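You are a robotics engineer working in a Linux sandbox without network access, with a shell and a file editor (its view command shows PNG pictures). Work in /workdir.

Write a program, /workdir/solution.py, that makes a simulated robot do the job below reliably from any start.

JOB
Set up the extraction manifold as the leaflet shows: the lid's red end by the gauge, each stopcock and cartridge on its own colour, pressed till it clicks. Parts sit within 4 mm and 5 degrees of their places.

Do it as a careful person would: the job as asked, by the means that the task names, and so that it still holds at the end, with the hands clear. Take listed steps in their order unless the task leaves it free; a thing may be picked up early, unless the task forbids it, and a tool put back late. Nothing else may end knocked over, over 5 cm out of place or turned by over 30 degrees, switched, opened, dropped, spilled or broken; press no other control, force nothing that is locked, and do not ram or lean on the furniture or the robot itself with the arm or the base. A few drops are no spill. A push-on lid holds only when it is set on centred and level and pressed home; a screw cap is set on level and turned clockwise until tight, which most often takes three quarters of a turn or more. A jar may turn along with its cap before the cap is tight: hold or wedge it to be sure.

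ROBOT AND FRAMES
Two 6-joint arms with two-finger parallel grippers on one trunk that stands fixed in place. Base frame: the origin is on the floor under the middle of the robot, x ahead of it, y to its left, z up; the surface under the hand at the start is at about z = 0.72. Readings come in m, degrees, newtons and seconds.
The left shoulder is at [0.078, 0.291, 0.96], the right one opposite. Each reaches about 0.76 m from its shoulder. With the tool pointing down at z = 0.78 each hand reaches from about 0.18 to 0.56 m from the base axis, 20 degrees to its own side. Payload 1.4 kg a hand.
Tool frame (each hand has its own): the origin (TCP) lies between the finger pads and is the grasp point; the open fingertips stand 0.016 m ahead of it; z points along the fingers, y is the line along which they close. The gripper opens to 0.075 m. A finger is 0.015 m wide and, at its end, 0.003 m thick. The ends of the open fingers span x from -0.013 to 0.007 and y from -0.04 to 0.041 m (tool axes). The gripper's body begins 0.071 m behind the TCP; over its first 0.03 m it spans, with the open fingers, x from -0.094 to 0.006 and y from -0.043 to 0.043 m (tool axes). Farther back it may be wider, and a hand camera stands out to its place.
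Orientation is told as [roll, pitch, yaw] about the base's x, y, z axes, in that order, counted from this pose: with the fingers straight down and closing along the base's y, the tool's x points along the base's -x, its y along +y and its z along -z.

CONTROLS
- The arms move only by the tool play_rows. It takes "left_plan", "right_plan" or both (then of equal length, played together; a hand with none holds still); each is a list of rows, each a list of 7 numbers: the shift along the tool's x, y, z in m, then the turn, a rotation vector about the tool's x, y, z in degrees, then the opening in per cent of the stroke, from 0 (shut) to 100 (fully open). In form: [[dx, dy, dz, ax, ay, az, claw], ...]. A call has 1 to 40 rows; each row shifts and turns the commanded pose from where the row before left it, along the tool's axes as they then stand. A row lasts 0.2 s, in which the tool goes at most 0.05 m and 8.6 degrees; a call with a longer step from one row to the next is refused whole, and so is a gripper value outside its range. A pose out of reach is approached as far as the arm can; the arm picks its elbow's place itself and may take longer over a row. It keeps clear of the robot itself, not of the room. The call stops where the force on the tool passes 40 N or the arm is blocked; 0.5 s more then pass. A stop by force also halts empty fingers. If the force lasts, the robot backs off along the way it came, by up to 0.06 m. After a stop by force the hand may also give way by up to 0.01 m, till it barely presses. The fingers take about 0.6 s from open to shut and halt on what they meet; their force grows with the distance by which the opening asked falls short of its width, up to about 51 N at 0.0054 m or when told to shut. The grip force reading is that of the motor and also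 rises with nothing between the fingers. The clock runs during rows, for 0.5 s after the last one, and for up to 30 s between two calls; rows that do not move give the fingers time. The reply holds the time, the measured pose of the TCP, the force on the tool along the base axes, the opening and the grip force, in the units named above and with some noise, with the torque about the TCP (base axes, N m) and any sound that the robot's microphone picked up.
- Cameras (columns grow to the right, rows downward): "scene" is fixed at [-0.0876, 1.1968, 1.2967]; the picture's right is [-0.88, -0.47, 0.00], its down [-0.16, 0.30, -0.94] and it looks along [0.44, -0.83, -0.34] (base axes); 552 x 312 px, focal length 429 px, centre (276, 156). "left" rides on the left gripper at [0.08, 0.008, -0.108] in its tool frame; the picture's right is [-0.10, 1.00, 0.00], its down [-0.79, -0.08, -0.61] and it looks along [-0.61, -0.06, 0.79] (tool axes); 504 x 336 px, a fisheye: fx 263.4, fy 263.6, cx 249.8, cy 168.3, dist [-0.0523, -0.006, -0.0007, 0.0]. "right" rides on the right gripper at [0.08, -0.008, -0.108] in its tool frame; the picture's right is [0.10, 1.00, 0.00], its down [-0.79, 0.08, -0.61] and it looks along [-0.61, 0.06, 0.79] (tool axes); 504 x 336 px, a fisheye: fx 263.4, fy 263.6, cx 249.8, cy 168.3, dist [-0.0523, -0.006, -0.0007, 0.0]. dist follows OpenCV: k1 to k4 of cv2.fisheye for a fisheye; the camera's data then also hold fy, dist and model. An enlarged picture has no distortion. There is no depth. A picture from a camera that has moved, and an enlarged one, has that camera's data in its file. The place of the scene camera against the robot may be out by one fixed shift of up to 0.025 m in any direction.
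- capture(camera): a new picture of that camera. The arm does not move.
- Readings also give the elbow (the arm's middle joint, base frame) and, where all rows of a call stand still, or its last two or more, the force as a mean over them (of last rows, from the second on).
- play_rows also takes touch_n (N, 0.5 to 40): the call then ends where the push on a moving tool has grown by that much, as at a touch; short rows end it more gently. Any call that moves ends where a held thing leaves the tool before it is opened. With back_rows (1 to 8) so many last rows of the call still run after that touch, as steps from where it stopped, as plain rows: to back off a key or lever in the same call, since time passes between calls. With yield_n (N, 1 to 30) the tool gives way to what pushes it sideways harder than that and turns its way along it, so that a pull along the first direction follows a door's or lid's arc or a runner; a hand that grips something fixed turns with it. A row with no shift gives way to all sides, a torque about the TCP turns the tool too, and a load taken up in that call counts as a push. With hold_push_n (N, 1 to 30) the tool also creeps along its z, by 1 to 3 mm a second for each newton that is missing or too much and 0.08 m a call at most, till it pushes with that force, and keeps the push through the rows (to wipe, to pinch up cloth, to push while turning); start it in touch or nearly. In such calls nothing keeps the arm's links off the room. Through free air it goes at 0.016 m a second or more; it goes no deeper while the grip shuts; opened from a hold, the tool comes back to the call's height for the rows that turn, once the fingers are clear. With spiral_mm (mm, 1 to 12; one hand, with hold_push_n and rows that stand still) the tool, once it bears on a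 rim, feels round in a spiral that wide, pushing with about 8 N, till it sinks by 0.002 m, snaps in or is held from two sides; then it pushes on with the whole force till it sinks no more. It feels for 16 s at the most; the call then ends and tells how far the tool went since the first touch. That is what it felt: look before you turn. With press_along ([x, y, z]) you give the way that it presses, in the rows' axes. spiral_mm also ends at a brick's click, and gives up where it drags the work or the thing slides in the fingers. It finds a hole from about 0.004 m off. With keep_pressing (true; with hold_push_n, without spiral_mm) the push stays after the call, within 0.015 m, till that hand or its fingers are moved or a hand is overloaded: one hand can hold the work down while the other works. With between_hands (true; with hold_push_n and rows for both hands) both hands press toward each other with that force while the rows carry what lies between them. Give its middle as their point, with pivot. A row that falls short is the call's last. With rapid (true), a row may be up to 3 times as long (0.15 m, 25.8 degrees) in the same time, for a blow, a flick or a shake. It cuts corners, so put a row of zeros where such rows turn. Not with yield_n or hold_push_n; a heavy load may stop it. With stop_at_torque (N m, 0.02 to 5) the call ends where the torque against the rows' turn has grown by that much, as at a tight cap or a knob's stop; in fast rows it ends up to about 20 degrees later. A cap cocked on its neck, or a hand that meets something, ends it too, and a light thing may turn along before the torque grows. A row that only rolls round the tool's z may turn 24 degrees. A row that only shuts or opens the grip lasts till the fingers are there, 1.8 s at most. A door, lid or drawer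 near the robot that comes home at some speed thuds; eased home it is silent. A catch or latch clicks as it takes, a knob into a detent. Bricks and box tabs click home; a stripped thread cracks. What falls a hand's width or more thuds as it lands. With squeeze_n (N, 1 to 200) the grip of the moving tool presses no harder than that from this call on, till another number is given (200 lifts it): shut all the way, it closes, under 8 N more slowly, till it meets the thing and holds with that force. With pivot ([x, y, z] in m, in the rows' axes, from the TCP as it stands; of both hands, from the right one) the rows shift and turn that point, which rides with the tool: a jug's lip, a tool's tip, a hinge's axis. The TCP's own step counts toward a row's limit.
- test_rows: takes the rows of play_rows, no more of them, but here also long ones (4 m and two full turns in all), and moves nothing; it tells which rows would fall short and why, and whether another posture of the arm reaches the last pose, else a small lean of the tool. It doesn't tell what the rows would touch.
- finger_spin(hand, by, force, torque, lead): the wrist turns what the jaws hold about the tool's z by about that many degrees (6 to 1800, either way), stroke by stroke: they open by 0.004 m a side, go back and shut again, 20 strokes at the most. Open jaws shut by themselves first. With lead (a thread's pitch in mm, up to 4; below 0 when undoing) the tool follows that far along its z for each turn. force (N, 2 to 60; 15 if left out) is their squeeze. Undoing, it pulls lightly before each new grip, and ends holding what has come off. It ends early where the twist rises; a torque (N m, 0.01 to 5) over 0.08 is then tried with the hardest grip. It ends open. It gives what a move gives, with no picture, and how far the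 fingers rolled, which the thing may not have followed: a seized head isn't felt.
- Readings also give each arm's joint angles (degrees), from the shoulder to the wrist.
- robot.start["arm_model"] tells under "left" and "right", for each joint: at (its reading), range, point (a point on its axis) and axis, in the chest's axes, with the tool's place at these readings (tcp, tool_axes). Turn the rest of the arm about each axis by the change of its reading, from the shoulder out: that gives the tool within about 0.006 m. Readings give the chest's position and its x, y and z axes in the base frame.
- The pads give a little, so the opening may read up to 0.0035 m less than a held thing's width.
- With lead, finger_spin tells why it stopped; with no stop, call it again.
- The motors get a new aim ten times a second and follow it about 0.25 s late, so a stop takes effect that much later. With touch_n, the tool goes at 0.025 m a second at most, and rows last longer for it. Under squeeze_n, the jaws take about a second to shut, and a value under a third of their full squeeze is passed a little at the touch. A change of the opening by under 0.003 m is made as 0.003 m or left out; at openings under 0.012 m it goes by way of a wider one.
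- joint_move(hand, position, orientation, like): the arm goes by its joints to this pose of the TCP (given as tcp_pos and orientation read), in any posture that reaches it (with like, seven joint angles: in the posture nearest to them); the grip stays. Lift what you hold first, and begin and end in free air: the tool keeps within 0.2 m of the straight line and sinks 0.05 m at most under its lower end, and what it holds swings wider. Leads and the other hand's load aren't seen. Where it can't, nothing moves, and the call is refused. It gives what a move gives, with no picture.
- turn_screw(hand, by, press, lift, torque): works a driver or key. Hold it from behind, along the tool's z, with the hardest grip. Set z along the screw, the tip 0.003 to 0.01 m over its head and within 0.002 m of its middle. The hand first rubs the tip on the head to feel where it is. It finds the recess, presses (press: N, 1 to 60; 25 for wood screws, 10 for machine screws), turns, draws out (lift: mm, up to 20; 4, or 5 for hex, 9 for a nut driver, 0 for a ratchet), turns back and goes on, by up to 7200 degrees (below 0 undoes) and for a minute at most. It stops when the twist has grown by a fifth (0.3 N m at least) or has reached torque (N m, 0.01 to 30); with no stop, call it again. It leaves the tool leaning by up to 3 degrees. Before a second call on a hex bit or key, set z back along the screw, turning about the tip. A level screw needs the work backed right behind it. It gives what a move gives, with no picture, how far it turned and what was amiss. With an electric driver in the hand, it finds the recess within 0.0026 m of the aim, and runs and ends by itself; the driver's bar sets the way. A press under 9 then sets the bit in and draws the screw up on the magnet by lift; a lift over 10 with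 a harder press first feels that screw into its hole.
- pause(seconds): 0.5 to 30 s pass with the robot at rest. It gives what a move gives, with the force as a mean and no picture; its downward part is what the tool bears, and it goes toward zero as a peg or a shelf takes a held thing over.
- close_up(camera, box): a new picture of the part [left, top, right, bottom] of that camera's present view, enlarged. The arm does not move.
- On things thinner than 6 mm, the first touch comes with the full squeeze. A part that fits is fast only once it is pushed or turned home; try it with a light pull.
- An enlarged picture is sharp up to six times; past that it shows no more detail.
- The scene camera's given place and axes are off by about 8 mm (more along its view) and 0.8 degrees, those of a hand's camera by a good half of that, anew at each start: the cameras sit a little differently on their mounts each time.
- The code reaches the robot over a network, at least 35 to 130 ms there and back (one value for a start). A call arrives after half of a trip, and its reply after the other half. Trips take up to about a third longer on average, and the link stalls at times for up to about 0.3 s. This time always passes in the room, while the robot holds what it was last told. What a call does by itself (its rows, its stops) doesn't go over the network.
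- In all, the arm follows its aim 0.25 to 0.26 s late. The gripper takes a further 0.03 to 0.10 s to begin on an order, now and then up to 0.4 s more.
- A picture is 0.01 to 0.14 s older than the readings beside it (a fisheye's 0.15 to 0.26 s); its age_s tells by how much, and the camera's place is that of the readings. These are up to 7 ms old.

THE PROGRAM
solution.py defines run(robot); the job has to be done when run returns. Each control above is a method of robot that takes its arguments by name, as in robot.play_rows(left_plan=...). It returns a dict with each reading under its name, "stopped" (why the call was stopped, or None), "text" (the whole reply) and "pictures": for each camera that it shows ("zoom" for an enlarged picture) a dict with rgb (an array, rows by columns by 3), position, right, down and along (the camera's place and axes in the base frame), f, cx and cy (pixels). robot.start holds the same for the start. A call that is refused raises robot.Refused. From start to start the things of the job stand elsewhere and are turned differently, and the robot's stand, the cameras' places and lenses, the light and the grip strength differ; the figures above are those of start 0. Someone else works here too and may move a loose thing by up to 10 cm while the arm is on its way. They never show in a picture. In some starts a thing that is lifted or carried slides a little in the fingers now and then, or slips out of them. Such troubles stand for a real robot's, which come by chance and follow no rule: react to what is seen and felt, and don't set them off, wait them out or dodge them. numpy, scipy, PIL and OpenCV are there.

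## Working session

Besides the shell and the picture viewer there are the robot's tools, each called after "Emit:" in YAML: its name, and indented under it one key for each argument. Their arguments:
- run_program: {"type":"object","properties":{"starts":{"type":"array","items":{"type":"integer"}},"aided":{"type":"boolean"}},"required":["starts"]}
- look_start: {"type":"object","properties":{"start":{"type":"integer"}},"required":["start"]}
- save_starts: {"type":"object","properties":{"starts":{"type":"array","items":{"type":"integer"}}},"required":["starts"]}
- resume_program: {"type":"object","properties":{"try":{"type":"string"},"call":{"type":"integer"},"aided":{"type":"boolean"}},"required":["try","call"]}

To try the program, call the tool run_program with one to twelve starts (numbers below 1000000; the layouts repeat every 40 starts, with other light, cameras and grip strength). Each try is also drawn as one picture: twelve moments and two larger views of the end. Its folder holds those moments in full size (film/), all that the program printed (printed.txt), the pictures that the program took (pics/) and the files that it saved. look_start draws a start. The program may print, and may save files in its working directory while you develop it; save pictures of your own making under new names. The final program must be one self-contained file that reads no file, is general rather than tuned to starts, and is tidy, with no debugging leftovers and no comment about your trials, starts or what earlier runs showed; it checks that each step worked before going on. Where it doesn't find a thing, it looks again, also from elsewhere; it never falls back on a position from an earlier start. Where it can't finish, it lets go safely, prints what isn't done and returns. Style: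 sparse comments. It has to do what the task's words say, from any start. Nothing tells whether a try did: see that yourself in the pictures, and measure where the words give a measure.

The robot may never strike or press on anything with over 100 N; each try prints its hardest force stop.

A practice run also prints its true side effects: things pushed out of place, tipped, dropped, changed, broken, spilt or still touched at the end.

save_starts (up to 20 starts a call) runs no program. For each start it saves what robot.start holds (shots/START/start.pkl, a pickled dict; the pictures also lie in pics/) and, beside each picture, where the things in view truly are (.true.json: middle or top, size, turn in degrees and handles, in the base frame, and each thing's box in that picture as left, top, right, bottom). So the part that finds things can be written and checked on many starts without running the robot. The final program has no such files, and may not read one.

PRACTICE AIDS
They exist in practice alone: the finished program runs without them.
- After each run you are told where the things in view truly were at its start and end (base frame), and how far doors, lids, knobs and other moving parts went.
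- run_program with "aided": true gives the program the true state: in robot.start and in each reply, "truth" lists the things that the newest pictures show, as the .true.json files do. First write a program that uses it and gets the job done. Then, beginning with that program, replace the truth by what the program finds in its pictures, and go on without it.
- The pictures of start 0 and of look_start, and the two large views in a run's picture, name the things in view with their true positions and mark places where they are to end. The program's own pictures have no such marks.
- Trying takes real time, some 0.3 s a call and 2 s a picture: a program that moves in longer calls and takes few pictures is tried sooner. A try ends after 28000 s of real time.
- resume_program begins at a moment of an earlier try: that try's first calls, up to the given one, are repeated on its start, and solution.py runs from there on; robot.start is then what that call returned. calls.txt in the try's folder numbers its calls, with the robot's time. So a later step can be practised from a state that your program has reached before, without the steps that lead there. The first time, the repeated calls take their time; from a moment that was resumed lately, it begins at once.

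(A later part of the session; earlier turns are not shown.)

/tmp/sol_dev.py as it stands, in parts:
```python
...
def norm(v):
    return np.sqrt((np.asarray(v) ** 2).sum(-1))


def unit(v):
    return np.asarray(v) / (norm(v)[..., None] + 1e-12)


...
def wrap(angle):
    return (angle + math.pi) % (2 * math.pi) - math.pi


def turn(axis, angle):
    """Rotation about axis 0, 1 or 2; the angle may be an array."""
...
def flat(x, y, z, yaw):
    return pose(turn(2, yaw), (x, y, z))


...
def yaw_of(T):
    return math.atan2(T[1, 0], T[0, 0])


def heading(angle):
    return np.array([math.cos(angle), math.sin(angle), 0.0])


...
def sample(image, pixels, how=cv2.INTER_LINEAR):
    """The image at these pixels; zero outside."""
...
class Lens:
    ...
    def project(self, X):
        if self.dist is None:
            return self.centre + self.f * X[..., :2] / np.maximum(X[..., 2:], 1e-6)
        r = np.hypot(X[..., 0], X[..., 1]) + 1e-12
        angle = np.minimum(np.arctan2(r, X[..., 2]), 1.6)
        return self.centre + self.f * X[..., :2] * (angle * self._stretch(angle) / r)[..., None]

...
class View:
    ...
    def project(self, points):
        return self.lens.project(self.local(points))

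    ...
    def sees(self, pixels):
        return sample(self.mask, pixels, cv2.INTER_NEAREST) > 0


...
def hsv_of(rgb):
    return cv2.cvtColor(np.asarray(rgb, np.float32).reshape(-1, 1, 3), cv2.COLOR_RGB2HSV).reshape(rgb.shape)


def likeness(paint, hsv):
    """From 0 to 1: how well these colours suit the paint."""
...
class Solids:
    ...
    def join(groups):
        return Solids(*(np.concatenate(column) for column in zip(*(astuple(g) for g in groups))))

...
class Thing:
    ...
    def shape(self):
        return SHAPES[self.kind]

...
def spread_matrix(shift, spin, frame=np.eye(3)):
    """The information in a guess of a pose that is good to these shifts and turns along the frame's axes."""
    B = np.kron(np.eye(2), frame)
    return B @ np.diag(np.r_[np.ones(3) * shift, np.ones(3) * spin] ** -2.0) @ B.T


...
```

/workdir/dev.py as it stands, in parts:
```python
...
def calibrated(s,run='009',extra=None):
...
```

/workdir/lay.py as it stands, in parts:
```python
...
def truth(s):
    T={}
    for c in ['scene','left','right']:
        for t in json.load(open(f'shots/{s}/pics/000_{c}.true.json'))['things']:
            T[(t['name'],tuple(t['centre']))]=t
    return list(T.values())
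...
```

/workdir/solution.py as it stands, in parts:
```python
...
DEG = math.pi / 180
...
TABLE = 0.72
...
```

```bash
cd /workdir && cat src/40_fit.py src/50_find.py
```

```text
# ------------------------------------------------------- fitting shapes to pictures

@dataclass(eq=False)
class Thing:
    kind: str
    pose: np.ndarray
    colour: int = UNKNOWN

    @property
    def shape(self):
        return SHAPES[self.kind]

    @property
    def solids(self):
        own = self.shape.solids
        return replace(own, pose=self.pose @ own.pose, paint=np.where(own.paint == OWN, self.colour, own.paint))

    @property
    def axis(self):
        return self.pose[:3, 2]

    def at(self, z=0.0, x=0.0, y=0.0):
        return apply(self.pose, [x, y, z])

    @property
    def centre(self):
        return self.at(HEIGHT[self.kind] / 2)


class Outline:
    """The edges of a thing that a view should show, and the steps in colour found across them."""

    def __init__(self, thing, view, others, reach):
        shape, own = thing.shape, thing.solids
        here, onward = shape.edges(apply(inv(thing.pose), view.eye))
        P = own.points(shape.k, here)
        pixels = view.project(P)
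        along = view.project(own.points(shape.k, onward)) - pixels
        keep = np.flatnonzero((shape.lot < norm(along) / 5) & view.sees(pixels))
        P, pixels, k = P[keep], pixels[keep], shape.k[keep]
        normal = unit(along[keep] @ [[0, 1], [-1, 0]])

        scene = Solids.join([own] + [t.solids for t in others])
        rays, on_glass = view.rays(np.r_[pixels - normal, pixels + normal]), np.tile(own.paint[k] == GLASS, 2)
        depth, hit, face = (a.reshape(2, -1) for a in scene.cast(view.eye, rays, on_glass))
        flip = (hit[1] == k) & (hit[0] != k)
        normal[flip] *= -1
        depth, hit, face = (np.where(flip, a[::-1], a) for a in (depth, hit, face))
        distance = norm(P - view.eye)
        shown = (hit[0] == k) & ((hit[1] != k) | (face[0] != face[1])) & (depth[1] > distance - 0.003 - 3 * distance / view.lens.f[0])
        paint = np.where(hit >= 0, scene.paint[hit], UNKNOWN)
        alike = paint[0] == paint[1]
        shown &= ~alike | (((face[0] != face[1]) | own.mark[k] | (depth[1] > distance + 0.004)) & (paint[0] != GLASS))

        self.view, self.k, self.here = view, k[shown], here[keep][shown]
        self.points = apply(inv(thing.pose), P[shown])
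        self.pixels, self.normal, self.paint = pixels[shown], normal[shown], paint[:, shown]
        self.scale = view.lens.f[0] / norm(thing.centre - view.eye)
        if len(self.k):
            self._find_steps(int(np.clip(reach * self.scale, 3, 45)) + 3)

    def _find_steps(self, span):
        self.ticks = np.arange(-span, span + 1.0)
        line = self.pixels[:, None] + self.ticks[:, None] * self.normal[:, None]
        aside = self.normal[:, None] @ [[0, 1], [-1, 0]]
        rgb = sum(sample(self.view.balanced, line + s * aside) for s in (-1, 0, 1)) / 3
        slope = norm(rgb[:, 2:] - rgb[:, :-2])
        before, peak, after = slope[:, :-2], slope[:, 1:-1], slope[:, 2:]
        hsv, seen = hsv_of(rgb), self.view.sees(line)
        inner, outer = self.paint[:, :, None]
        inside, outside = hsv[:, :-4], hsv[:, 4:]
        suits = likeness(np.where(inner == GLASS, UNKNOWN, inner), inside) * likeness(outer, outside)
        coloured = (inner >= 0) & (inner < WHITE) | (inner == GLASS) | (inner == BRASS)
        suits *= 1 - 0.9 * (coloured & (inner != outer)) * likeness(inner, outside)
        suits *= (inside[..., 2] < outside[..., 2]) | ~np.isin(inner, (DARK, AMBER, GLASS)) | np.isin(outer, (DARK, AMBER))
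        tops = (peak > before) & (peak >= after) & seen[:, :-4] & seen[:, 4:]
        self.strength = tops * (0.03 + suits) * peak ** 2 / (peak ** 2 + 0.1 ** 2)
        self.places = self.ticks[2:-2] + np.clip((after - before) / (4 * peak - 2 * (after + before) + 1e-9), -0.5, 0.5)

    def misses(self, place, shift, blur):
        """Per edge point: pixels to the likeliest step, its weight, and the point in the base frame."""
        P = apply(place, self.points)
        now = ((self.view.project(P) + shift - self.pixels) * self.normal).sum(1)
        miss = self.places - now[:, None]
        score = self.strength / (1 + (miss / blur) ** 2) ** 2
        best = np.arange(len(P)), score.argmax(1)
        return miss[best], score[best], P


def spread_matrix(shift, spin, frame=np.eye(3)):
    """The information in a guess of a pose that is good to these shifts and turns along the frame's axes."""
    B = np.kron(np.eye(2), frame)
    return B @ np.diag(np.r_[np.ones(3) * shift, np.ones(3) * spin] ** -2.0) @ B.T


@dataclass
class Fit:
    thing: Thing
    quality: float
    count: int
    cov: np.ndarray


def fit(thing, views, others, prior, reach, slack=0.001):
    """Moves a copy of the thing till its edges lie on those in the views. The last view is taken as exact."""
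    guess, thing = thing, replace(thing)
    shifts = np.zeros((len(views), 2))
    give = [(slack * v.lens.f[0] if v is not views[-1] or len(views) > 3 else 1e-4) ** -2 for v in views]
    for near in (reach, reach / 2.5, reach / 6):
        outlines = [Outline(thing, v, others, 1.5 * near) for v in views]
        for blur in near * np.array([1, 0.8, 0.6, 0.45]):
            off = np.r_[thing.centre - guess.centre, rotvec(thing.pose[:3, :3] @ guess.pose[:3, :3].T)]
            H, g, extras, scores = prior.copy(), -prior @ off, [], [np.zeros(0)]
            for i, o in enumerate(outlines):
                if not len(o.k):
                    continue
                width = max(blur * o.scale, 1.2)
                miss, score, P = o.misses(thing.pose, shifts[i], width)
                scores.append(o.misses(thing.pose, shifts[i], 2 + 0.00015 * o.scale)[1])
                move = np.einsum("ni,nij->nj", o.normal, o.view.lens.slope(o.view.local(P))) @ o.view.pose[:3, :3].T
                J = np.hstack([move, cross(P - thing.centre, move), o.normal])
                weight = score / (0.7 * width)
                A, b = J.T @ (J * weight[:, None]), J.T @ (miss * weight)
                own = np.linalg.inv(A[6:, 6:] + give[i] * np.eye(2))
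                b[6:] -= give[i] * shifts[i]
                H += A[:6, :6] - A[:6, 6:] @ own @ A[6:, :6]
                g += b[:6] - A[:6, 6:] @ own @ b[6:]
                extras.append((i, own @ b[6:], own @ A[6:, :6]))
            step = np.linalg.solve(H, g)
            for i, free, bound in extras:
                shifts[i] += free - bound @ step
            thing.pose = shifted(turned(thing.pose, step[3:], thing.centre), step[:3])
    scores = np.concatenate(scores)
    return Fit(thing, scores.sum() / (len(scores) + 5), len(scores), np.linalg.inv(H))
# ---------------------------------------------------------------- finding things

BENCH = ((0.2, -0.66), (0.82, 0.76))
CELL = 0.003
LIGHT = 20
RESTING = spread_matrix((0.02, 0.02, 0.001), (0.001, 0.001, 0.2))


def spots(cue, z, places, size, weight):
    return [(cue, z, x, y, size, size, 5, weight / len(places)) for x, y in places]


def holes(z, pitch, size, weight):
    return spots(LIGHT, z, [(x, 0) for x in row(pitch)], size, -weight)


# What gives each big thing away from above: a cue at a height, in a patch (middle, length, width)
# against a border round it, with a weight.
SIGNS = {
    "lid": [(c, 32, x, 0, 16, 16, 8, 1 / 6) for c, x in enumerate(row(35))],
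    "tank": [(GLASS, 6, 0, 0, 240, 96, 25, 1)] + spots(LIGHT, 3, list(product((-104, 104), (-35, 35))), 11, -3),
    "carrier": [(LIGHT, 4, 0, 0, 228, 84, 12, 1)] + holes(67, 35, 12, 3),
    "vial rack": [(LIGHT, 20, 0, 0, 240, 40, 10, -2)] + holes(92, 40, 12, 3),
    "stopcock rack": [(LIGHT, 12, 0, 0, 240, 44, 10, -2)] + holes(18, 40, 5, 4),
    "cartridge rack": [(LIGHT, 20, 0, 0, 240, 40, 10, -2)] + holes(30, 40, 12, 2),
}


class Overhead:
    """Maps of level planes, as the views show them on average."""

    def __init__(self, views, region):
        self.views, self.planes = views, {}
        self.xy = np.stack(np.meshgrid(*(np.arange(a, b, CELL) for a, b in zip(*region))), -1)

    def map(self, cue, height):
        if height not in self.planes:
            P = np.dstack([self.xy, np.full(self.xy.shape[:2], TABLE + height / 1000)])
            self.planes[height] = []
            for v in self.views:
                pixels = v.project(P.astype(np.float32))
                weight = v.sees(pixels) * np.clip(1.3 - norm(P - v.eye) / 0.6, 0, 1) ** 2 * (v.eye[2] - P[..., 2] > 0.35 * norm(P - v.eye))
                self.planes[height].append((pixels[weight > 0], weight > 0, weight[weight > 0], v))
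        total, weights = np.zeros((2,) + self.xy.shape[:2], np.float32)
        for pixels, where, weight, v in self.planes[height]:
            rgb = sample(v.balanced, pixels)
            if len(rgb):
                total[where] += weight * (np.minimum(rgb.mean(-1), 1.5) - 1 if cue == LIGHT else likeness(cue, hsv_of(rgb)))
                weights[where] += weight
        return total / (weights + 0.03)

    def search(self, signs, count):
        """The likeliest places and turns for these signs."""
        maps = {key: self.map(*key) for key in {sign[:2] for sign in signs}}
        ticks = np.arange(-55, 56) * CELL * 1000
        X, Y = np.meshgrid(ticks, ticks)
        found = []
        for yaw in np.arange(0, 360 if len(maps) > 3 else 180, 3) * DEG:
            along, across = X * math.cos(yaw) + Y * math.sin(yaw), Y * math.cos(yaw) - X * math.sin(yaw)
            kernels = dict.fromkeys(maps, 0)
            for cue, z, x, y, length, width, border, weight in signs:
                out = np.maximum(abs(along - x) - length / 2, abs(across - y) - width / 2)
                patch, whole = np.clip(0.5 - out / 3, 0, 1), np.clip(0.5 - (out - border) / 3, 0, 1)
                kernels[cue, z] += weight * (patch / patch.sum() - (whole - patch) / (whole - patch).sum())
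            score = sum(cv2.filter2D(maps[key], -1, kernels[key].astype(np.float32)) for key in maps)
            peaks = (score == cv2.dilate(score, np.ones((7, 7)))) & (score > max(0.6 * score.max(), 0.05))
            found += [(s, *xy, yaw) for s, xy in zip(score[peaks], self.xy[peaks])]
        best = []
        for s, x, y, yaw in sorted(found, reverse=True):
            if all(math.hypot(x - a, y - b) > 0.02 or abs(wrap(2 * (yaw - c))) > 0.5 for _, a, b, c in best):
                best.append((s, x, y, yaw))
                if len(best) == count:
                    break
        return [(s, flat(x, y, TABLE, yaw)) for s, x, y, yaw in best]


def best_views(thing, views, count):
    """The views that show the thing largest and from above."""
    def worth(v):
        points = np.array([thing.at(HEIGHT[thing.kind] * z, LENGTH.get(thing.kind, 0) * x) for z in (0, 1) for x in (-0.5, 0, 0.5)])
        away = v.eye - thing.centre
        return v.sees(v.project(points)).mean() ** 2 * min(v.lens.f[0], 600) / norm(away) * max(unit(away)[2], 0) ** 0.5
    return [v for w, v in sorted(((worth(v), v) for v in views), key=lambda pair: pair[0])[-count:] if w > 50]
```

```bash
cd /workdir && cat dev.py models0.py fitdims.py lay.py t29.py src/exp4.py
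```

```text
import sys,glob,pickle,types,time,json
import numpy as np
np.set_printoptions(precision=3,suppress=True,linewidth=200)
def load(files=None):
    src=''.join(open(f).read()+'\n\n' for f in files or sorted(glob.glob('/workdir/src/[0-9]*.py')))
    open('/tmp/sol_dev.py','w').write(src)
    sys.path.insert(0,'/tmp'); import sol_dev; return sol_dev
S=load(); globals().update({k:v for k,v in vars(S).items() if not k.startswith('__')})
from mont import mont
def survey(s,run='009'):
    log,start=pickle.load(open(f'/workdir/runs/{run}_start{s}/survey.pkl','rb'))
    robot=types.SimpleNamespace(start=start)
    A={sd:Arm(robot,sd) for sd in SIDES}
    V=[View(start['pictures'][sd],A[sd]) for sd in SIDES]
    for l in log:
        a=A[l['side']]; a.motor,a.way,a.gap=l['motor'],l['way'],l['gap']; V.append(View(l['pic'],a))
    return A,V
def show(ims,name,cols=2,scale=1.0): mont([np.ascontiguousarray(i[...,::-1]) if i.ndim==3 else cv2.cvtColor(i,cv2.COLOR_GRAY2BGR) for i in ims],f'/workdir/v/{name}.png',cols,scale)
def calibrated(s,run='009',extra=None):
    A,V=survey(s,run)
    Z=[]
    if extra:
        for l in pickle.load(open(f'/workdir/runs/{extra}_start{s}/log.pkl','rb')):
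            a=A[l['side']]; a.read(l['r']); a.way=np.sign(l['qc']-a.motor)*0.7
            Z+=[View(z,a) for z in l['zooms']]; 
            V.append(View(l['pic'],a)); V[-1].zooms=Z[len(Z)-len(l['zooms']):]
    pts=calibrate(list(A.values()),V)
    for v in V:
        for z in getattr(v,'zooms',[]): z.place(v.q-v.motor-v.arm.wind(v.motor,v.way))
    for a in A.values(): a.cast=bench_cast([v for v in V if v.arm is a])
    return (A,V,pts,Z) if extra else (A,V,pts)
def draw(view,things,others=(),scale=1,crop=None,reach=.002):
    im=cv2.resize(view.rgb,None,fx=scale,fy=scale,interpolation=cv2.INTER_CUBIC); allp=[]
    m=cv2.resize(view.mask,None,fx=scale,fy=scale,interpolation=cv2.INTER_NEAREST); cv2.drawContours(im,cv2.findContours(m,1,1)[0],-1,(0,120,255),1)
    for t in things:
        o=Outline(t,view,[x for x in list(others)+list(things) if x is not t],reach)
        if not len(o.k): continue
        miss,sc,P=o.misses(t.pose,0,2+.00015*o.scale); allp.append(o.pixels)
        for p,s in zip(o.pixels,sc):
            cv2.circle(im,np.round(((p+.5)*scale-.5)*8).astype(int),6,(0,255,255) if s>.3 else (255,0,255),-1,cv2.LINE_AA,3)
    if crop:
        if not allp: return None
        p=np.concatenate(allp)*scale; c=(p.min(0)+p.max(0))/2
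        im=cv2.getRectSubPix(im,(crop,crop),tuple(np.round(c)))
    return im
def ortho(v,T,w,h,res):
    X,Y=np.meshgrid(np.arange(-w,w,res),np.arange(h,-h,-res)); return sample(v.rgb,v.project(apply(T,np.stack([X,Y,0*X],-1))))
from dev import *
D0=dict(
stopcock=dict(r0=1.3,zc=2,rt=2.2,zs=9,r=6.5,h=41,rm=3.7,hr=3.75,hy=9.5,hz=19,hw=3.4,ht=2,h0=12,h1=25),
cartridge=dict(r0=1.3,zc=2,rt=2.2,zs=9,rc=4,zb=13,r=7.75,b0=36,b1=63,rb=7.9,f0=71,h=73,rf=10.5,rm=6),
vial=dict(r=8,h=92,b0=65,b1=75,rb=8.15,rm=7),
lid=dict(ll=232,lw=88,p0=8.8,p1=15,l=244,w=100,bl=216,bw=28,h=32,pitch=35,rd=11.2,rw=3.8,rh=2.3),
carrier=dict(l=228,w=84,p1=4,dl=218,dw=32,d1=13,t0=55,h=67,post=6,pitch=35,rh=8.75,rl=8.75),
tank=dict(l=244,w=100,z0=3,h=118,il=232,iw=88,floor=10,fx=104.5,fy=35,fr=8,gx=93,gz=60,gr=17,gt=12,nz=60,nr=4,nl=20),
_s=dict(l=240,w=44,h=18,rh=2.75),_c=dict(l=240,w=40,h=30,rh=8.5),_v=dict(l=240,w=40,h=30,rh=8.7))
for a,b in (('_s','stopcock rack'),('_c','cartridge rack'),('_v','vial rack')): D0[b]=D0.pop(a)
def groups(kind,d):
    d=types.SimpleNamespace(**d)
    if kind=='stopcock': return [tube(OWN,d.r0,0,d.zc,d.rt),tube(OWN,d.rt,d.zc,d.zs),tube(OWN,d.r,d.zs,d.h),disc(OWN,d.rm,d.h),stub(WHITE,d.hr,d.hy-4,1,(0,-(d.hy+4)/2,d.hz)),box(WHITE,d.hw,d.ht,d.h0,d.h1,0,-d.hy-d.ht/2)]
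    if kind=='cartridge': return [tube(WHITE,d.r0,0,d.zc,d.rt),tube(WHITE,d.rt,d.zc,d.zs),tube(WHITE,d.rc,d.zs,d.zb,d.r),tube(WHITE,d.r,d.zb,d.f0),tube(OWN,d.rb,d.b0,d.b1),tube(WHITE,d.rf,d.f0,d.h),disc(UNKNOWN,d.rm,d.h)]
    if kind=='vial': return [tube(AMBER,d.r,0,d.h),tube(WHITE,d.rb,d.b0,d.b1)]
    if kind=='lid': return [box(WHITE,d.ll,d.lw,0,d.p0),box(WHITE,d.l,d.w,d.p0,d.p1),box(WHITE,d.bl,d.bw,d.p1,d.h)]+[g for c,x in enumerate(row(d.pitch)) for g in(disc(c,d.rd,d.h,x),disc(WHITE,d.rw,d.h,x,2),disc(DARK,d.rh,d.h,x,3))]
    if kind=='carrier': return [box(WHITE,d.l,d.w,0,d.p1),box(WHITE,d.dl,d.dw,d.p1,d.d1),box(WHITE,d.dl,d.dw,d.t0,d.h)]+[box(WHITE,d.post,d.dw,d.d1,d.t0,s*(d.dl-d.post)/2) for s in(-1,1)]+[g for x in row(d.pitch) for g in(disc(UNKNOWN,d.rh,d.h,x),disc(UNKNOWN,d.rl,d.d1,x))]
    if kind=='tank': return [box(GLASS,d.l,d.w,d.z0,d.h)]+[tube(DARK,d.fr,0,d.z0,x=a*d.fx,y=b*d.fy) for a in(-1,1) for b in(-1,1)]+[stub(DARK,d.gr,d.gt,1,(-d.gx,-72+d.gt/2,d.gz)),stub(BRASS,d.nr,d.nl,0,(-d.l/2-d.nl/2,0,d.nz))]
    return [box(GREY,d.l,d.w,0,d.h)]+[disc(DARK,d.rh,d.h,x) for x in row(40)]
from models0 import *
S.SHAPES={};S.HEIGHT={}
def setup(kind,d): S.SHAPES[kind]=Shape(*groups(kind,d)); S.HEIGHT[kind]=d['h']/1000
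def fitdims(kind,d,inst,fixed=(),rounds=(3,2,1.5,1,.7,.5,.4,.3),others=()):
    """inst: list of (thing, views, prior)"""
    d=dict(d); keys=[k for k in d if k not in fixed]; nd=len(keys)
    for r in rounds:
        setup(kind,d); H=np.eye(nd)/3**2; g=np.zeros(nd)
        alt=[Solids.join(groups(kind,{**d,k:d[k]+.01})) for k in keys]
        for n,(t,views,prior) in enumerate(inst):
            f=fit(t,views,[x[0] for x in inst if x[0] is not t]+list(others),prior,r/1000*2,slack=.002); t.pose=f.thing.pose
            nv=len(views); A=np.zeros((nd+6+2*nv,)*2); b=np.zeros(len(A)); A[nd:nd+6,nd:nd+6]=prior
            for i,v in enumerate(views):
                sl=slice(nd+6+2*i,nd+8+2*i); A[sl,sl]+=np.eye(2)/(.002*v.lens.f[0])**2
                o=Outline(t,v,[x[0] for x in inst if x[0] is not t]+list(others),.004)
                if len(o.k)<5: continue
                w=max(r/1000*o.scale,1.2); sh=np.zeros(2)
                for ww in (max(w,.002*v.lens.f[0]*1.5),w,w):
                    miss,sc,P=o.misses(t.pose,sh,ww); sh+=np.linalg.solve(o.normal.T@(o.normal*sc[:,None])+np.eye(2),o.normal.T@(miss*sc))
                miss,sc,P=o.misses(t.pose,sh,w)
                move=np.einsum("ni,nij->nj",o.normal,v.lens.slope(v.local(P)))@v.pose[:3,:3].T
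                J=np.zeros((len(P),len(A)))
                for j,a in enumerate(alt): J[:,j]=((apply(t.pose,a.points(o.k,o.here))-P)*move).sum(1)/.01
                J[:,nd:nd+6]=np.hstack([move,cross(P-t.centre,move)]); J[:,sl]=o.normal
                A+=J.T@(J*sc[:,None]); b+=J.T@(miss*sc); b[sl]-=sh/(.002*v.lens.f[0])**2
            K=A[:nd,nd:]@np.linalg.inv(A[nd:,nd:]); H+=A[:nd,:nd]-K@A[nd:,:nd]; g+=b[:nd]-K@b[nd:]
        st=np.linalg.solve(H,g)
        for k,x in zip(keys,st): d[k]+=np.clip(x,-r*1.5,r*1.5)
    setup(kind,d); sd=np.sqrt(np.diag(np.linalg.inv(H)))
    print(kind,' '.join(f'{k}={d[k]:.2f}({s:.2f})' for k,s in zip(keys,sd)))
    for t,_,_ in inst: print('   ',t.centre.round(4),t.at().round(4),t.axis.round(3),round(yaw_of(t.pose)/DEG,1))
    return d
for k,d in D0.items(): setup(k,d)
FLAT=spread_matrix([.02,.02,.002],[.01,.01,.2])
S.LENGTH={k:d['l']/1000 for k,d in D0.items() if 'l' in d}
def align(s,found):
    import lay
    T={t['name'].split()[1]:t for t in lay.truth(s)}
    return T
import json,glob,pickle,numpy as np
def truth(s):
    T={}
    for c in ['scene','left','right']:
        for t in json.load(open(f'shots/{s}/pics/000_{c}.true.json'))['things']:
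            T[(t['name'],tuple(t['centre']))]=t
    return list(T.values())
if __name__=='__main__':
  for s in range(20):
    d=pickle.load(open(f'shots/{s}/start.pkl','rb'))
    T=truth(s)
    print(s,len(T),'L',d['left_tcp_pos'],'R',d['right_tcp_pos'],'cam',d['pictures']['scene']['position'], d['chest position'])
    v=[t for t in T if 'vial' in t['name'] and 'coll' in t['name']]
    o='   '
    for t in T:
        if t in v: continue
        n=t['name'].split(); n=n[1] if n[1] in('tank','carrier','lid') else n[0][0]+n[1][0].upper()
        o+=f"{n}({t['centre'][0]:.2f},{t['centre'][1]:.2f},{t['centre'][2]:.3f};{t['yaw']:.0f},{t['tilt']}) "
    print(o); print('    vials',v[0]['centre'],v[-1]['centre'])
from fitdims import *
import lay
out=[]
for s in range(12):
    A,V,pts=calibrated(s); t0=time.process_time(); O=Overhead(V,BENCH); o=f'{s} '; th=[]
    for kind in SIGNS:
        c=O.search(SIGNS[kind],4); o+=f"\n   {kind:15}"+' '.join(f"{sc:.2f}({T[0,3]:.3f},{T[1,3]:.3f},{yaw_of(T)/DEG:.0f})" for sc,T in c)
    T={t['name'].split()[1]:t for t in lay.truth(s)}
    if s in(0,3,8,9,10): print(o,round(time.process_time()-t0,1),[(k,T[k]['centre'][:2],T[k]['yaw']) for k in('lid','tank','carrier')])
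    if s in(0,8): out+=[np.clip(128+O.map(LIGHT,z)*200,0,255).astype(np.uint8).T[::-1,::-1] for z in(3,18,30,67,92)]+[np.clip(O.map(GLASS,6)*255,0,255).astype(np.uint8).T[::-1,::-1]]
show(out,'d',3,1.15)
import pickle,time
def picture_pose(picture):
    u, _, vt = np.linalg.svd(np.array([picture["right"], picture["down"], picture["along"]]).T)
    return pose(u @ vt, picture["position"])
SURVEY=np.array([[57,48,48,80,122,31],[50,20,100,45,115,-10],[57,-10,141,19,134,-69],[45,25,96,60,130,-107],[23,18,92,54,99,-104],[5,0,100,72,88,-15],[-29,-25,145,39,60,106],[-28,6,116,37,61,108],[-41,19,99,55,55,70],[-50,0,105,68,70,0]])*DEG
def run(robot):
    A={s:Arm(robot,s) for s in SIDES}; log=[]; t0=time.time()
    for s,a in A.items():
        a.read(robot.joint_move(hand=s,position=robot.start[s+'_tcp_pos'],orientation=robot.start[s+'_orientation']))
        a.aim_pose=read_pose(robot.start,s); a.aim=ik(s,a.aim_pose)[0]
    for k in range(10):
        goals={A['left']:SURVEY[k],A['right']:SURVEY[9-k]}; before={a:a.motor for a in goals}
        st=play({a:a.rows(a.aims_for(a.joint_path(q)+[q])) for a,q in goals.items()})
        for a,q in goals.items():
            err=(a.q-q)/DEG; a.learn((a.motor-before[a])*a.way>0.5*DEG)
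            pic=robot.capture(camera=a.side)['pictures'][a.side]
            log.append(dict(side=a.side,pic=pic,motor=a.motor,way=a.way,aim=a.aim,gap=a.gap,err=err,st=st,reply={k:v for k,v in a.reply.items() if k!='pictures'}))
    pickle.dump((log,robot.start),open('survey.pkl','wb'))
    print(round(time.time()-t0),np.array([l['err'] for l in log[8:]]).std(0).round(2))
```

View /workdir/start0/pics/000_scene.png

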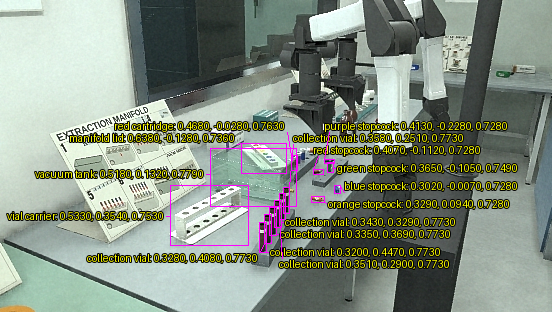

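View /workdir/v/d.png

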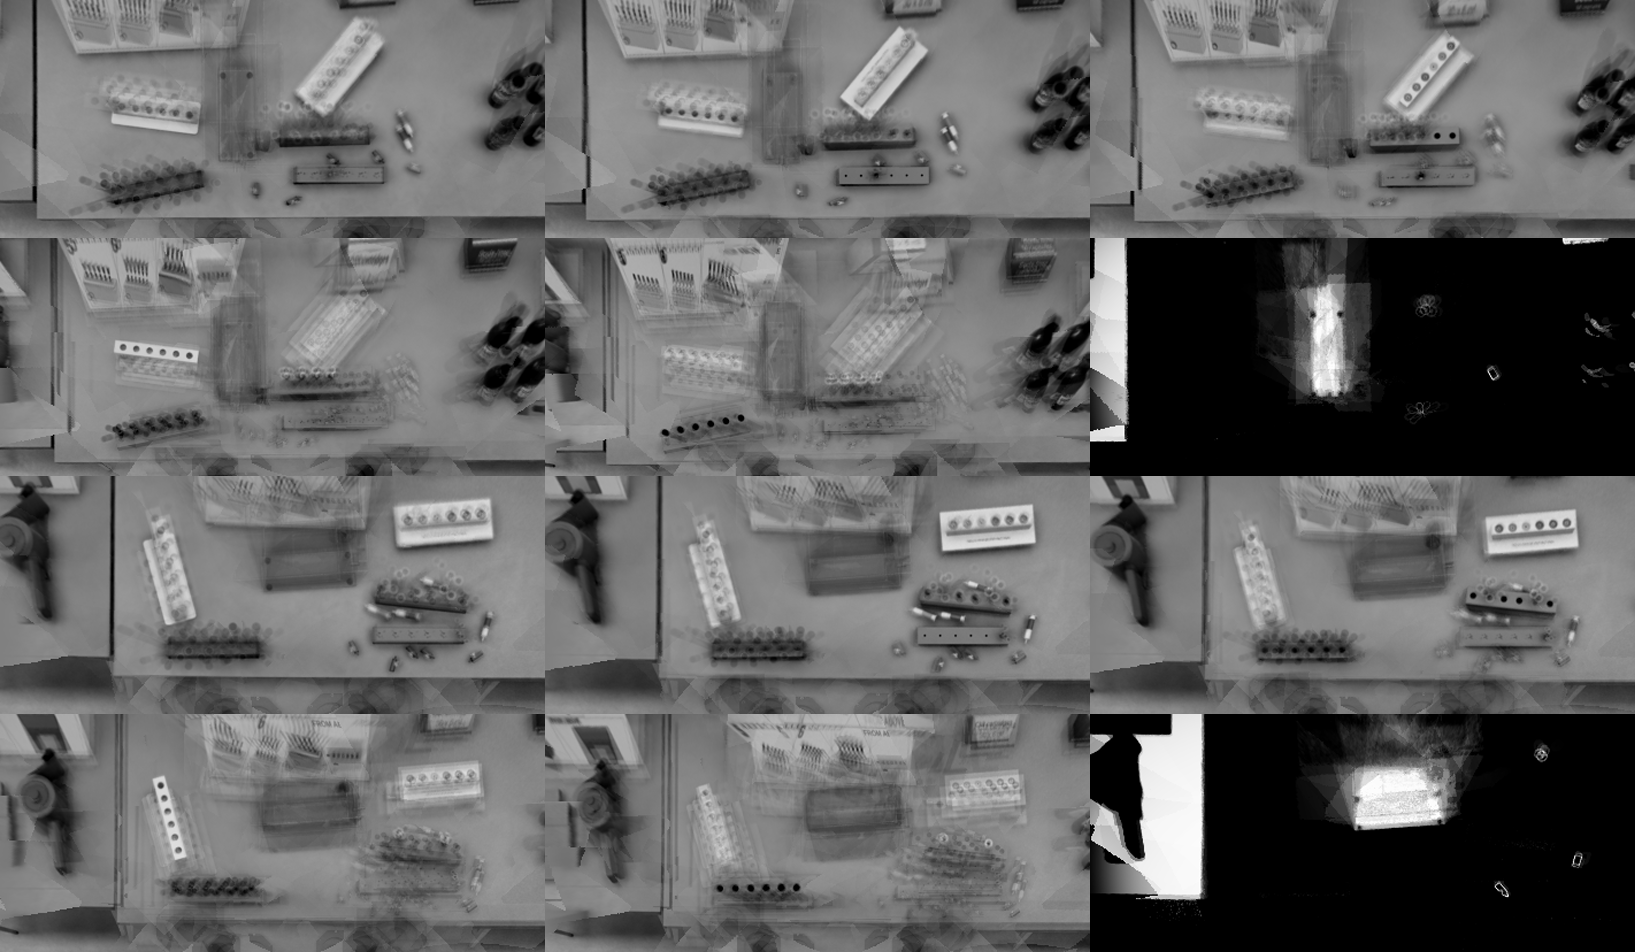

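```bash
cd /workdir && python3 -c "
from lay import *
for t in truth(0): print(t)
"; ls runs; ls runs/009_start0; cat mont.py
```

```text
{'name': 'vacuum tank', 'centre': [0.518, 0.132, 0.779], 'size': [0.264, 0.122, 0.118], 'yaw': 0.0, 'tilt': 0, 'foot_top_z': [0.72, 0.838], 'box': [356, 134, 448, 250]}
{'name': 'vial carrier', 'centre': [0.533, 0.354, 0.753], 'size': [0.228, 0.084, 0.067], 'yaw': -98.0, 'tilt': 0, 'foot_top_z': [0.72, 0.787], 'handles': [[0.533, 0.354, 0.781]], 'box': [405, 171, 479, 230]}
{'name': 'collection vial', 'centre': [0.32, 0.447, 0.773], 'size': [0.016, 0.016, 0.092], 'yaw': -79.0, 'tilt': 0, 'foot_top_z': [0.727, 0.819], 'box': [502, 130, 521, 154]}
{'name': 'collection vial', 'centre': [0.328, 0.408, 0.773], 'size': [0.016, 0.016, 0.092], 'yaw': -79.0, 'tilt': 0, 'foot_top_z': [0.727, 0.819], 'box': [494, 129, 515, 155]}
{'name': 'collection vial', 'centre': [0.335, 0.369, 0.773], 'size': [0.016, 0.016, 0.092], 'yaw': -79.0, 'tilt': 0, 'foot_top_z': [0.727, 0.819], 'box': [486, 129, 507, 156]}
{'name': 'collection vial', 'centre': [0.343, 0.329, 0.773], 'size': [0.016, 0.016, 0.092], 'yaw': -79.0, 'tilt': 0, 'foot_top_z': [0.727, 0.819], 'box': [476, 129, 499, 156]}
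{'name': 'collection vial', 'centre': [0.351, 0.29, 0.773], 'size': [0.016, 0.016, 0.092], 'yaw': -79.0, 'tilt': 0, 'foot_top_z': [0.727, 0.819], 'box': [465, 128, 490, 157]}
{'name': 'collection vial', 'centre': [0.358, 0.251, 0.773], 'size': [0.016, 0.016, 0.092], 'yaw': -79.0, 'tilt': 0, 'foot_top_z': [0.727, 0.819], 'box': [454, 129, 478, 158]}
{'name': 'manifold lid', 'centre': [0.638, -0.128, 0.736], 'size': [0.244, 0.1, 0.032], 'yaw': 140.0, 'tilt': 0, 'foot_top_z': [0.72, 0.752], 'handles': [[0.638, -0.128, 0.744]], 'box': [188, 175, 306, 252]}
{'name': 'red stopcock', 'centre': [0.407, -0.112, 0.728], 'size': [0.013, 0.018, 0.041], 'yaw': -39.0, 'tilt': 90, 'foot_top_z': [0.717, 0.738], 'box': [254, 111, 276, 131]}
{'name': 'orange stopcock', 'centre': [0.329, 0.094, 0.728], 'size': [0.013, 0.018, 0.041], 'yaw': -88.0, 'tilt': 90, 'foot_top_z': [0.717, 0.738], 'box': [387, 81, 405, 108]}
{'name': 'yellow stopcock', 'centre': [0.386, -0.321, 0.728], 'size': [0.013, 0.018, 0.041], 'yaw': 159.0, 'tilt': 90, 'foot_top_z': [0.717, 0.738], 'box': [119, 87, 146, 109]}
{'name': 'green stopcock', 'centre': [0.365, -0.105, 0.749], 'size': [0.013, 0.018, 0.041], 'yaw': -90.0, 'tilt': 0, 'foot_top_z': [0.729, 0.77], 'box': [269, 92, 280, 114]}
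{'name': 'blue stopcock', 'centre': [0.302, -0.007, 0.728], 'size': [0.013, 0.018, 0.041], 'yaw': 24.0, 'tilt': 90, 'foot_top_z': [0.717, 0.738], 'box': [332, 56, 361, 75]}
{'name': 'purple stopcock', 'centre': [0.413, -0.228, 0.728], 'size': [0.013, 0.018, 0.041], 'yaw': -49.0, 'tilt': 90, 'foot_top_z': [0.717, 0.738], 'box': [178, 107, 199, 130]}
{'name': 'red cartridge', 'centre': [0.468, -0.028, 0.763], 'size': [0.021, 0.021, 0.073], 'yaw': -89.0, 'tilt': 0, 'foot_top_z': [0.727, 0.8], 'box': [308, 162, 317, 191]}
002_start1
003_start0
004_start0
005_start0
005_start1
005_start2
005_start3
006_start0
006_start1
006_start2
006_start3
007_start2
009_start0
009_start1
009_start10
009_start11
009_start2
009_start3
009_start4
009_start5
009_start6
009_start7
009_start8
009_start9
calls.txt
film
film.png
pics
printed.txt
solution.py
survey.pkl
import sys, cv2, numpy as np
def mont(files, out, cols=2, scale=1.0):
    ims=[cv2.imread(f) if isinstance(f,str) else f for f in files]
    ims=[cv2.resize(i,None,fx=scale,fy=scale,interpolation=cv2.INTER_CUBIC if scale>1 else cv2.INTER_AREA) for i in ims]
    h=max(i.shape[0] for i in ims); w=max(i.shape[1] for i in ims)
    rows=(len(ims)+cols-1)//cols
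    M=np.zeros((rows*h,cols*w,3),np.uint8)
    for k,i in enumerate(ims):
        M[k//cols*h:k//cols*h+i.shape[0],k%cols*w:k%cols*w+i.shape[1]]=i
    cv2.imwrite(out,M)
if __name__=='__main__':
    mont(sys.argv[4:],sys.argv[1],int(sys.argv[2]),float(sys.argv[3]))
```

```bash
cd /workdir && cat > src/50_find.py <<'EOF'
# ---------------------------------------------------------------- finding things

BENCH = ((0.2, -0.66), (0.82, 0.76))
CELL = 0.003
LIGHT, SHADE, PIT = 20, 21, 22
RESTING = spread_matrix((0.02, 0.02, 0.001), (0.001, 0.001, 0.2))


def signs(cue, z, size, xs, ys, weight):
    return [((cue, z, size), x, y, weight / len(xs) / len(ys)) for x in xs for y in ys]


def slab(cue, z, length, width, weight):
    """A patch that stands out on all sides."""
    along = row(length / 6)
    return (signs(cue, z, 15, along, (-width / 2 + 10, width / 2 - 10), weight)
            + signs(cue, z, 9, along, (-width / 2 - 12, width / 2 + 12), -0.7 * weight)
            + signs(cue, z, 9, (-length / 2 - 12, length / 2 + 12), (0,), -0.3 * weight))


# What gives each big thing away from above: cues at a height and of a size, at places on it.
SIGNS = {
    "lid": [sign for colour, x in enumerate(row(35)) for sign in signs(colour, 32, 15, [x], [0], 0.3)],
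    "carrier": slab(LIGHT, 4, 228, 84, 1) + signs(PIT, 67, 14, row(35), [0], 2),
    "tank": slab(GLASS, 4, 244, 100, 0.6) + signs(PIT, 4, 13, (-104, 104), (-35, 35), 5),
    "vial rack": slab(SHADE, 30, 240, 40, 1) + signs(PIT, 92, 14, row(40), [0], 2),
    "stopcock rack": slab(SHADE, 18, 240, 44, 1.5) + signs(PIT, 18, 7, row(40), [0], 4),
    "cartridge rack": slab(SHADE, 30, 240, 40, 1.5) + signs(PIT, 30, 13, row(40), [0], 2),
}


def slid(image, x, y):
    """The map as it is that far off, in millimetres."""
    move = np.array([[1, 0, -x / CELL / 1000], [0, 1, -y / CELL / 1000]])
    return cv2.warpAffine(image, move, image.shape[::-1], flags=cv2.INTER_NEAREST)


class Overhead:
    """Maps of level planes, as the views show them on average."""

    def __init__(self, views, region):
        self.views, self.planes, self.maps = views, {}, {}
        self.xy = np.stack(np.meshgrid(*(a + CELL * np.arange((b - a) // (4 * CELL) * 4) for a, b in zip(*region))), -1)

    def plane(self, height):
        if height not in self.planes:
            coarse = cv2.resize(self.xy, None, fx=0.25, fy=0.25)
            P = np.dstack([coarse, np.full(coarse.shape[:2], TABLE + height / 1000)])
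            self.planes[height] = []
            for v in self.views:
                away = norm(P - v.eye)
                weight = np.clip(1.3 - away / 0.6, 0, 1) ** 2 * (v.eye[2] - P[..., 2] > 0.35 * away)
                fine = cv2.resize(np.dstack([v.project(P), weight]).astype(np.float32), None, fx=4, fy=4)
                where = v.sees(fine[..., :2]) & (fine[..., 2] > 0)
                if where.any():
                    self.planes[height].append((where, fine[where, 2], hsv_of(sample(v.balanced, fine[where, :2]))))
        return self.planes[height]

    def map(self, cue, height, size=3):
        key = cue, height, size
        if key not in self.maps:
            self.maps[key] = self._map(*key)
        return self.maps[key]

    def _map(self, cue, height, size):
        if cue == PIT:
            light = self.map(LIGHT, height)
            rim = np.min([slid(light, *size * heading(a)[:2]) for a in np.arange(0, 360, 30) * DEG], 0)
            return cv2.dilate(np.clip(rim - self.map(LIGHT, height, size // 2), 0, 0.4), np.ones((2 + size // 10,) * 2))
        if size > 3:
            return cv2.GaussianBlur(self.map(cue, height), (0, 0), size / 3000 / CELL)
        if cue == SHADE:
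            return np.clip(-self.map(LIGHT, height), 0, 0.4)
        total, weights = np.zeros((2,) + self.xy.shape[:2], np.float32)
        for where, weight, hsv in self.plane(height):
            total[where] += weight * (np.minimum(hsv[:, 2] * (1 - hsv[:, 1] / 2), 1.5) - 1 if cue == LIGHT else likeness(cue, hsv))
            weights[where] += weight
        return total / (weights + 0.03)

    def peaks(self, score, least):
        tops = (score == cv2.dilate(score, np.ones((7, 7)))) & (score > least)
        return [(s, *xy) for s, xy in zip(score[tops], self.xy[tops])]

    def search(self, kind, count):
        """The likeliest places and turns of a big thing."""
        found = []
        for yaw in np.arange(0, 360 if kind == "lid" else 180, 2) * DEG:
            R = turn(2, yaw)[:2, :2]
            score = sum(weight * slid(self.map(*key), *R @ (x, y)) for key, x, y, weight in SIGNS[kind])
            found += [(*peak, yaw) for peak in self.peaks(score, max(0.6 * score.max(), 0.05))]
        best = []
        for s, x, y, yaw in sorted(found, reverse=True):
            if all(math.hypot(x - a, y - b) > 0.02 or abs(wrap(2 * (yaw - c))) > 0.5 for _, a, b, c in best):
                best.append((s, x, y, yaw))
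                if len(best) == count:
                    break
        return [(s, flat(x, y, TABLE, yaw)) for s, x, y, yaw in best]


def best_views(thing, views, count):
    """The views that show the thing largest and from above."""
    def worth(v):
        points = np.array([thing.at(HEIGHT[thing.kind] * z, LENGTH.get(thing.kind, 0) * x) for z in (0, 1) for x in (-0.5, 0, 0.5)])
        away = v.eye - thing.centre
        return v.sees(v.project(points)).mean() ** 2 * min(v.lens.f[0], 600) / norm(away) * max(unit(away)[2], 0) ** 0.5
    return [v for w, v in sorted(((worth(v), v) for v in views), key=lambda pair: pair[0])[-count:] if w > 50]
EOF
cat > t30.py <<'EOF'
from fitdims import *
import lay
C={}
for s in range(12):
    A,V,pts=calibrated(s); t0=time.process_time(); O=Overhead(V,BENCH); o=f'{s} '
    for kind in SIGNS:
        c=O.search(kind,3); o+=f" | {kind[:6]} "+f"({c[0][1][0,3]:.3f},{c[0][1][1,3]:.3f},{yaw_of(c[0][1])/DEG:.0f}) "+'/'.join(f"{sc:.2f}" for sc,T in c)
    T={t['name'].split()[1]:t for t in lay.truth(s)}
    print(o,round(time.process_time()-t0,1),[(T[k]['centre'][:2],T[k]['yaw']) for k in('tank',)])
EOF
python3 t30.py
```

```text
0  | lid (0.629,-0.126,140) 1.20/0.48/0.47 | carrie (0.527,0.357,84) 1.04/0.90/0.89 | tank (0.425,0.318,172) 0.56/0.55/0.55 | vial r (0.332,0.348,104) 0.94/0.79/0.78 | stopco (0.362,-0.123,90) 1.34/1.14/1.10 | cartri (0.332,0.351,104) 0.51/0.50/0.47 3.1 [([0.518, 0.132], 0.0)]
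1  | lid (0.686,-0.015,-90) 1.32/0.60/0.53 | carrie (0.563,0.492,104) 1.12/0.95/0.95 | tank (0.470,0.450,16) 1.11/1.06/1.06 | vial r (0.410,0.459,74) 0.92/0.79/0.78 | stopco (0.383,-0.048,90) 1.28/1.09/1.08 | cartri (0.482,-0.066,90) 0.62/0.53/0.51 3.5 [([0.473, 0.193], -180.0)]
2  | lid (0.638,-0.186,-168) 1.37/0.54/0.52 | carrie (0.548,0.435,88) 1.14/0.96/0.95 | tank (0.449,0.465,176) 0.75/0.71/0.64 | vial r (0.398,0.375,124) 0.95/0.77/0.76 | stopco (0.368,-0.123,90) 1.17/0.96/0.93 | cartri (0.398,0.378,122) 0.56/0.54/0.46 3.3 [([0.429, 0.156], 175.0)]
3  | lid (0.647,-0.084,-10) 1.39/0.59/0.54 | carrie (0.560,0.510,88) 1.13/0.98/0.97 | tank (0.668,0.477,172) 1.09/1.00/1.00 | vial r (0.431,0.543,86) 0.89/0.74/0.72 | stopco (0.371,-0.030,88) 1.40/1.21/1.21 | cartri (0.470,-0.054,90) 0.57/0.55/0.53 3.4 [([0.44, 0.241], 162.0)]
4  | lid (0.647,-0.150,4) 1.38/0.55/0.54 | carrie (0.545,0.474,76) 1.13/0.96/0.94 | tank (0.455,0.528,160) 1.11/1.08/0.91 | vial r (0.380,0.405,72) 0.92/0.78/0.78 | stopco (0.359,-0.120,92) 1.29/1.11/1.08 | cartri (0.458,-0.141,90) 0.62/0.51/0.50 3.4 [([0.474, 0.153], 177.0)]
5  | lid (0.629,-0.174,-70) 1.19/0.53/0.50 | carrie (0.593,0.525,102) 1.01/0.91/0.87 | tank (0.503,0.474,20) 1.04/1.03/1.00 | vial r (0.440,0.405,76) 0.91/0.79/0.76 | stopco (0.374,-0.114,92) 1.25/1.04/1.04 | cartri (0.485,-0.102,92) 0.53/0.50/0.47 3.4 [([0.471, 0.17], -10.0)]
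6  | lid (0.647,-0.207,-100) 1.41/0.56/0.53 | carrie (0.578,0.393,96) 1.10/0.94/0.91 | tank (0.476,0.411,0) 0.93/0.90/0.90 | vial r (0.407,0.345,98) 0.94/0.77/0.77 | stopco (0.404,-0.177,90) 1.09/0.92/0.90 | cartri (0.515,-0.183,88) 0.55/0.51/0.49 3.4 [([0.562, 0.094], 91.0)]
7  | lid (0.644,-0.111,-154) 1.30/0.49/0.49 | carrie (0.542,0.444,84) 1.13/0.96/0.94 | tank (0.656,0.453,174) 0.80/0.80/0.79 | vial r (0.401,0.456,90) 0.94/0.78/0.76 | stopco (0.359,-0.114,92) 1.18/0.98/0.96 | cartri (0.401,0.456,90) 0.51/0.42/0.41 3.2 [([0.448, 0.201], 1.0)]
8  | lid (0.689,-0.396,-84) 1.37/0.56/0.51 | carrie (0.551,0.318,14) 1.11/0.93/0.91 | tank (0.572,-0.042,94) 0.63/0.39/0.38 | vial r (0.362,0.207,90) 0.94/0.77/0.77 | stopco (0.404,-0.330,90) 1.19/1.14/0.99 | cartri (0.497,-0.339,82) 0.63/0.58/0.49 3.2 [([0.597, -0.048], 94.0)]
9  | lid (0.680,-0.363,92) 1.42/0.58/0.57 | carrie (0.536,0.228,102) 1.10/0.92/0.91 | tank (0.506,-0.057,92) 0.71/0.58/0.57 | vial r (0.287,0.210,90) 0.89/0.76/0.74 | stopco (0.365,-0.318,92) 1.30/1.03/1.01 | cartri (0.461,-0.336,96) 0.68/0.59/0.57 3.5 [([0.507, -0.055], -90.0)]
10  | lid (0.608,-0.099,-52) 1.28/0.54/0.48 | carrie (0.533,0.534,90) 1.03/0.95/0.83 | tank (0.494,0.612,96) 0.79/0.73/0.72 | vial r (0.398,0.537,82) 0.77/0.73/0.63 | stopco (0.353,-0.027,88) 0.52/0.51/0.44 | cartri (0.452,-0.048,90) 0.48/0.47/0.45 3.4 [([0.452, 0.254], -173.0)]
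11  | lid (0.626,-0.099,-110) 1.41/0.60/0.56 | carrie (0.590,0.513,80) 1.10/0.91/0.90 | tank (0.701,0.513,166) 1.03/1.03/1.02 | vial r (0.368,0.456,64) 0.93/0.79/0.79 | stopco (0.371,-0.063,92) 1.03/1.00/0.85 | cartri (0.368,0.456,64) 0.55/0.48/0.47 3.5 [([0.477, 0.175], 180.0)]
```

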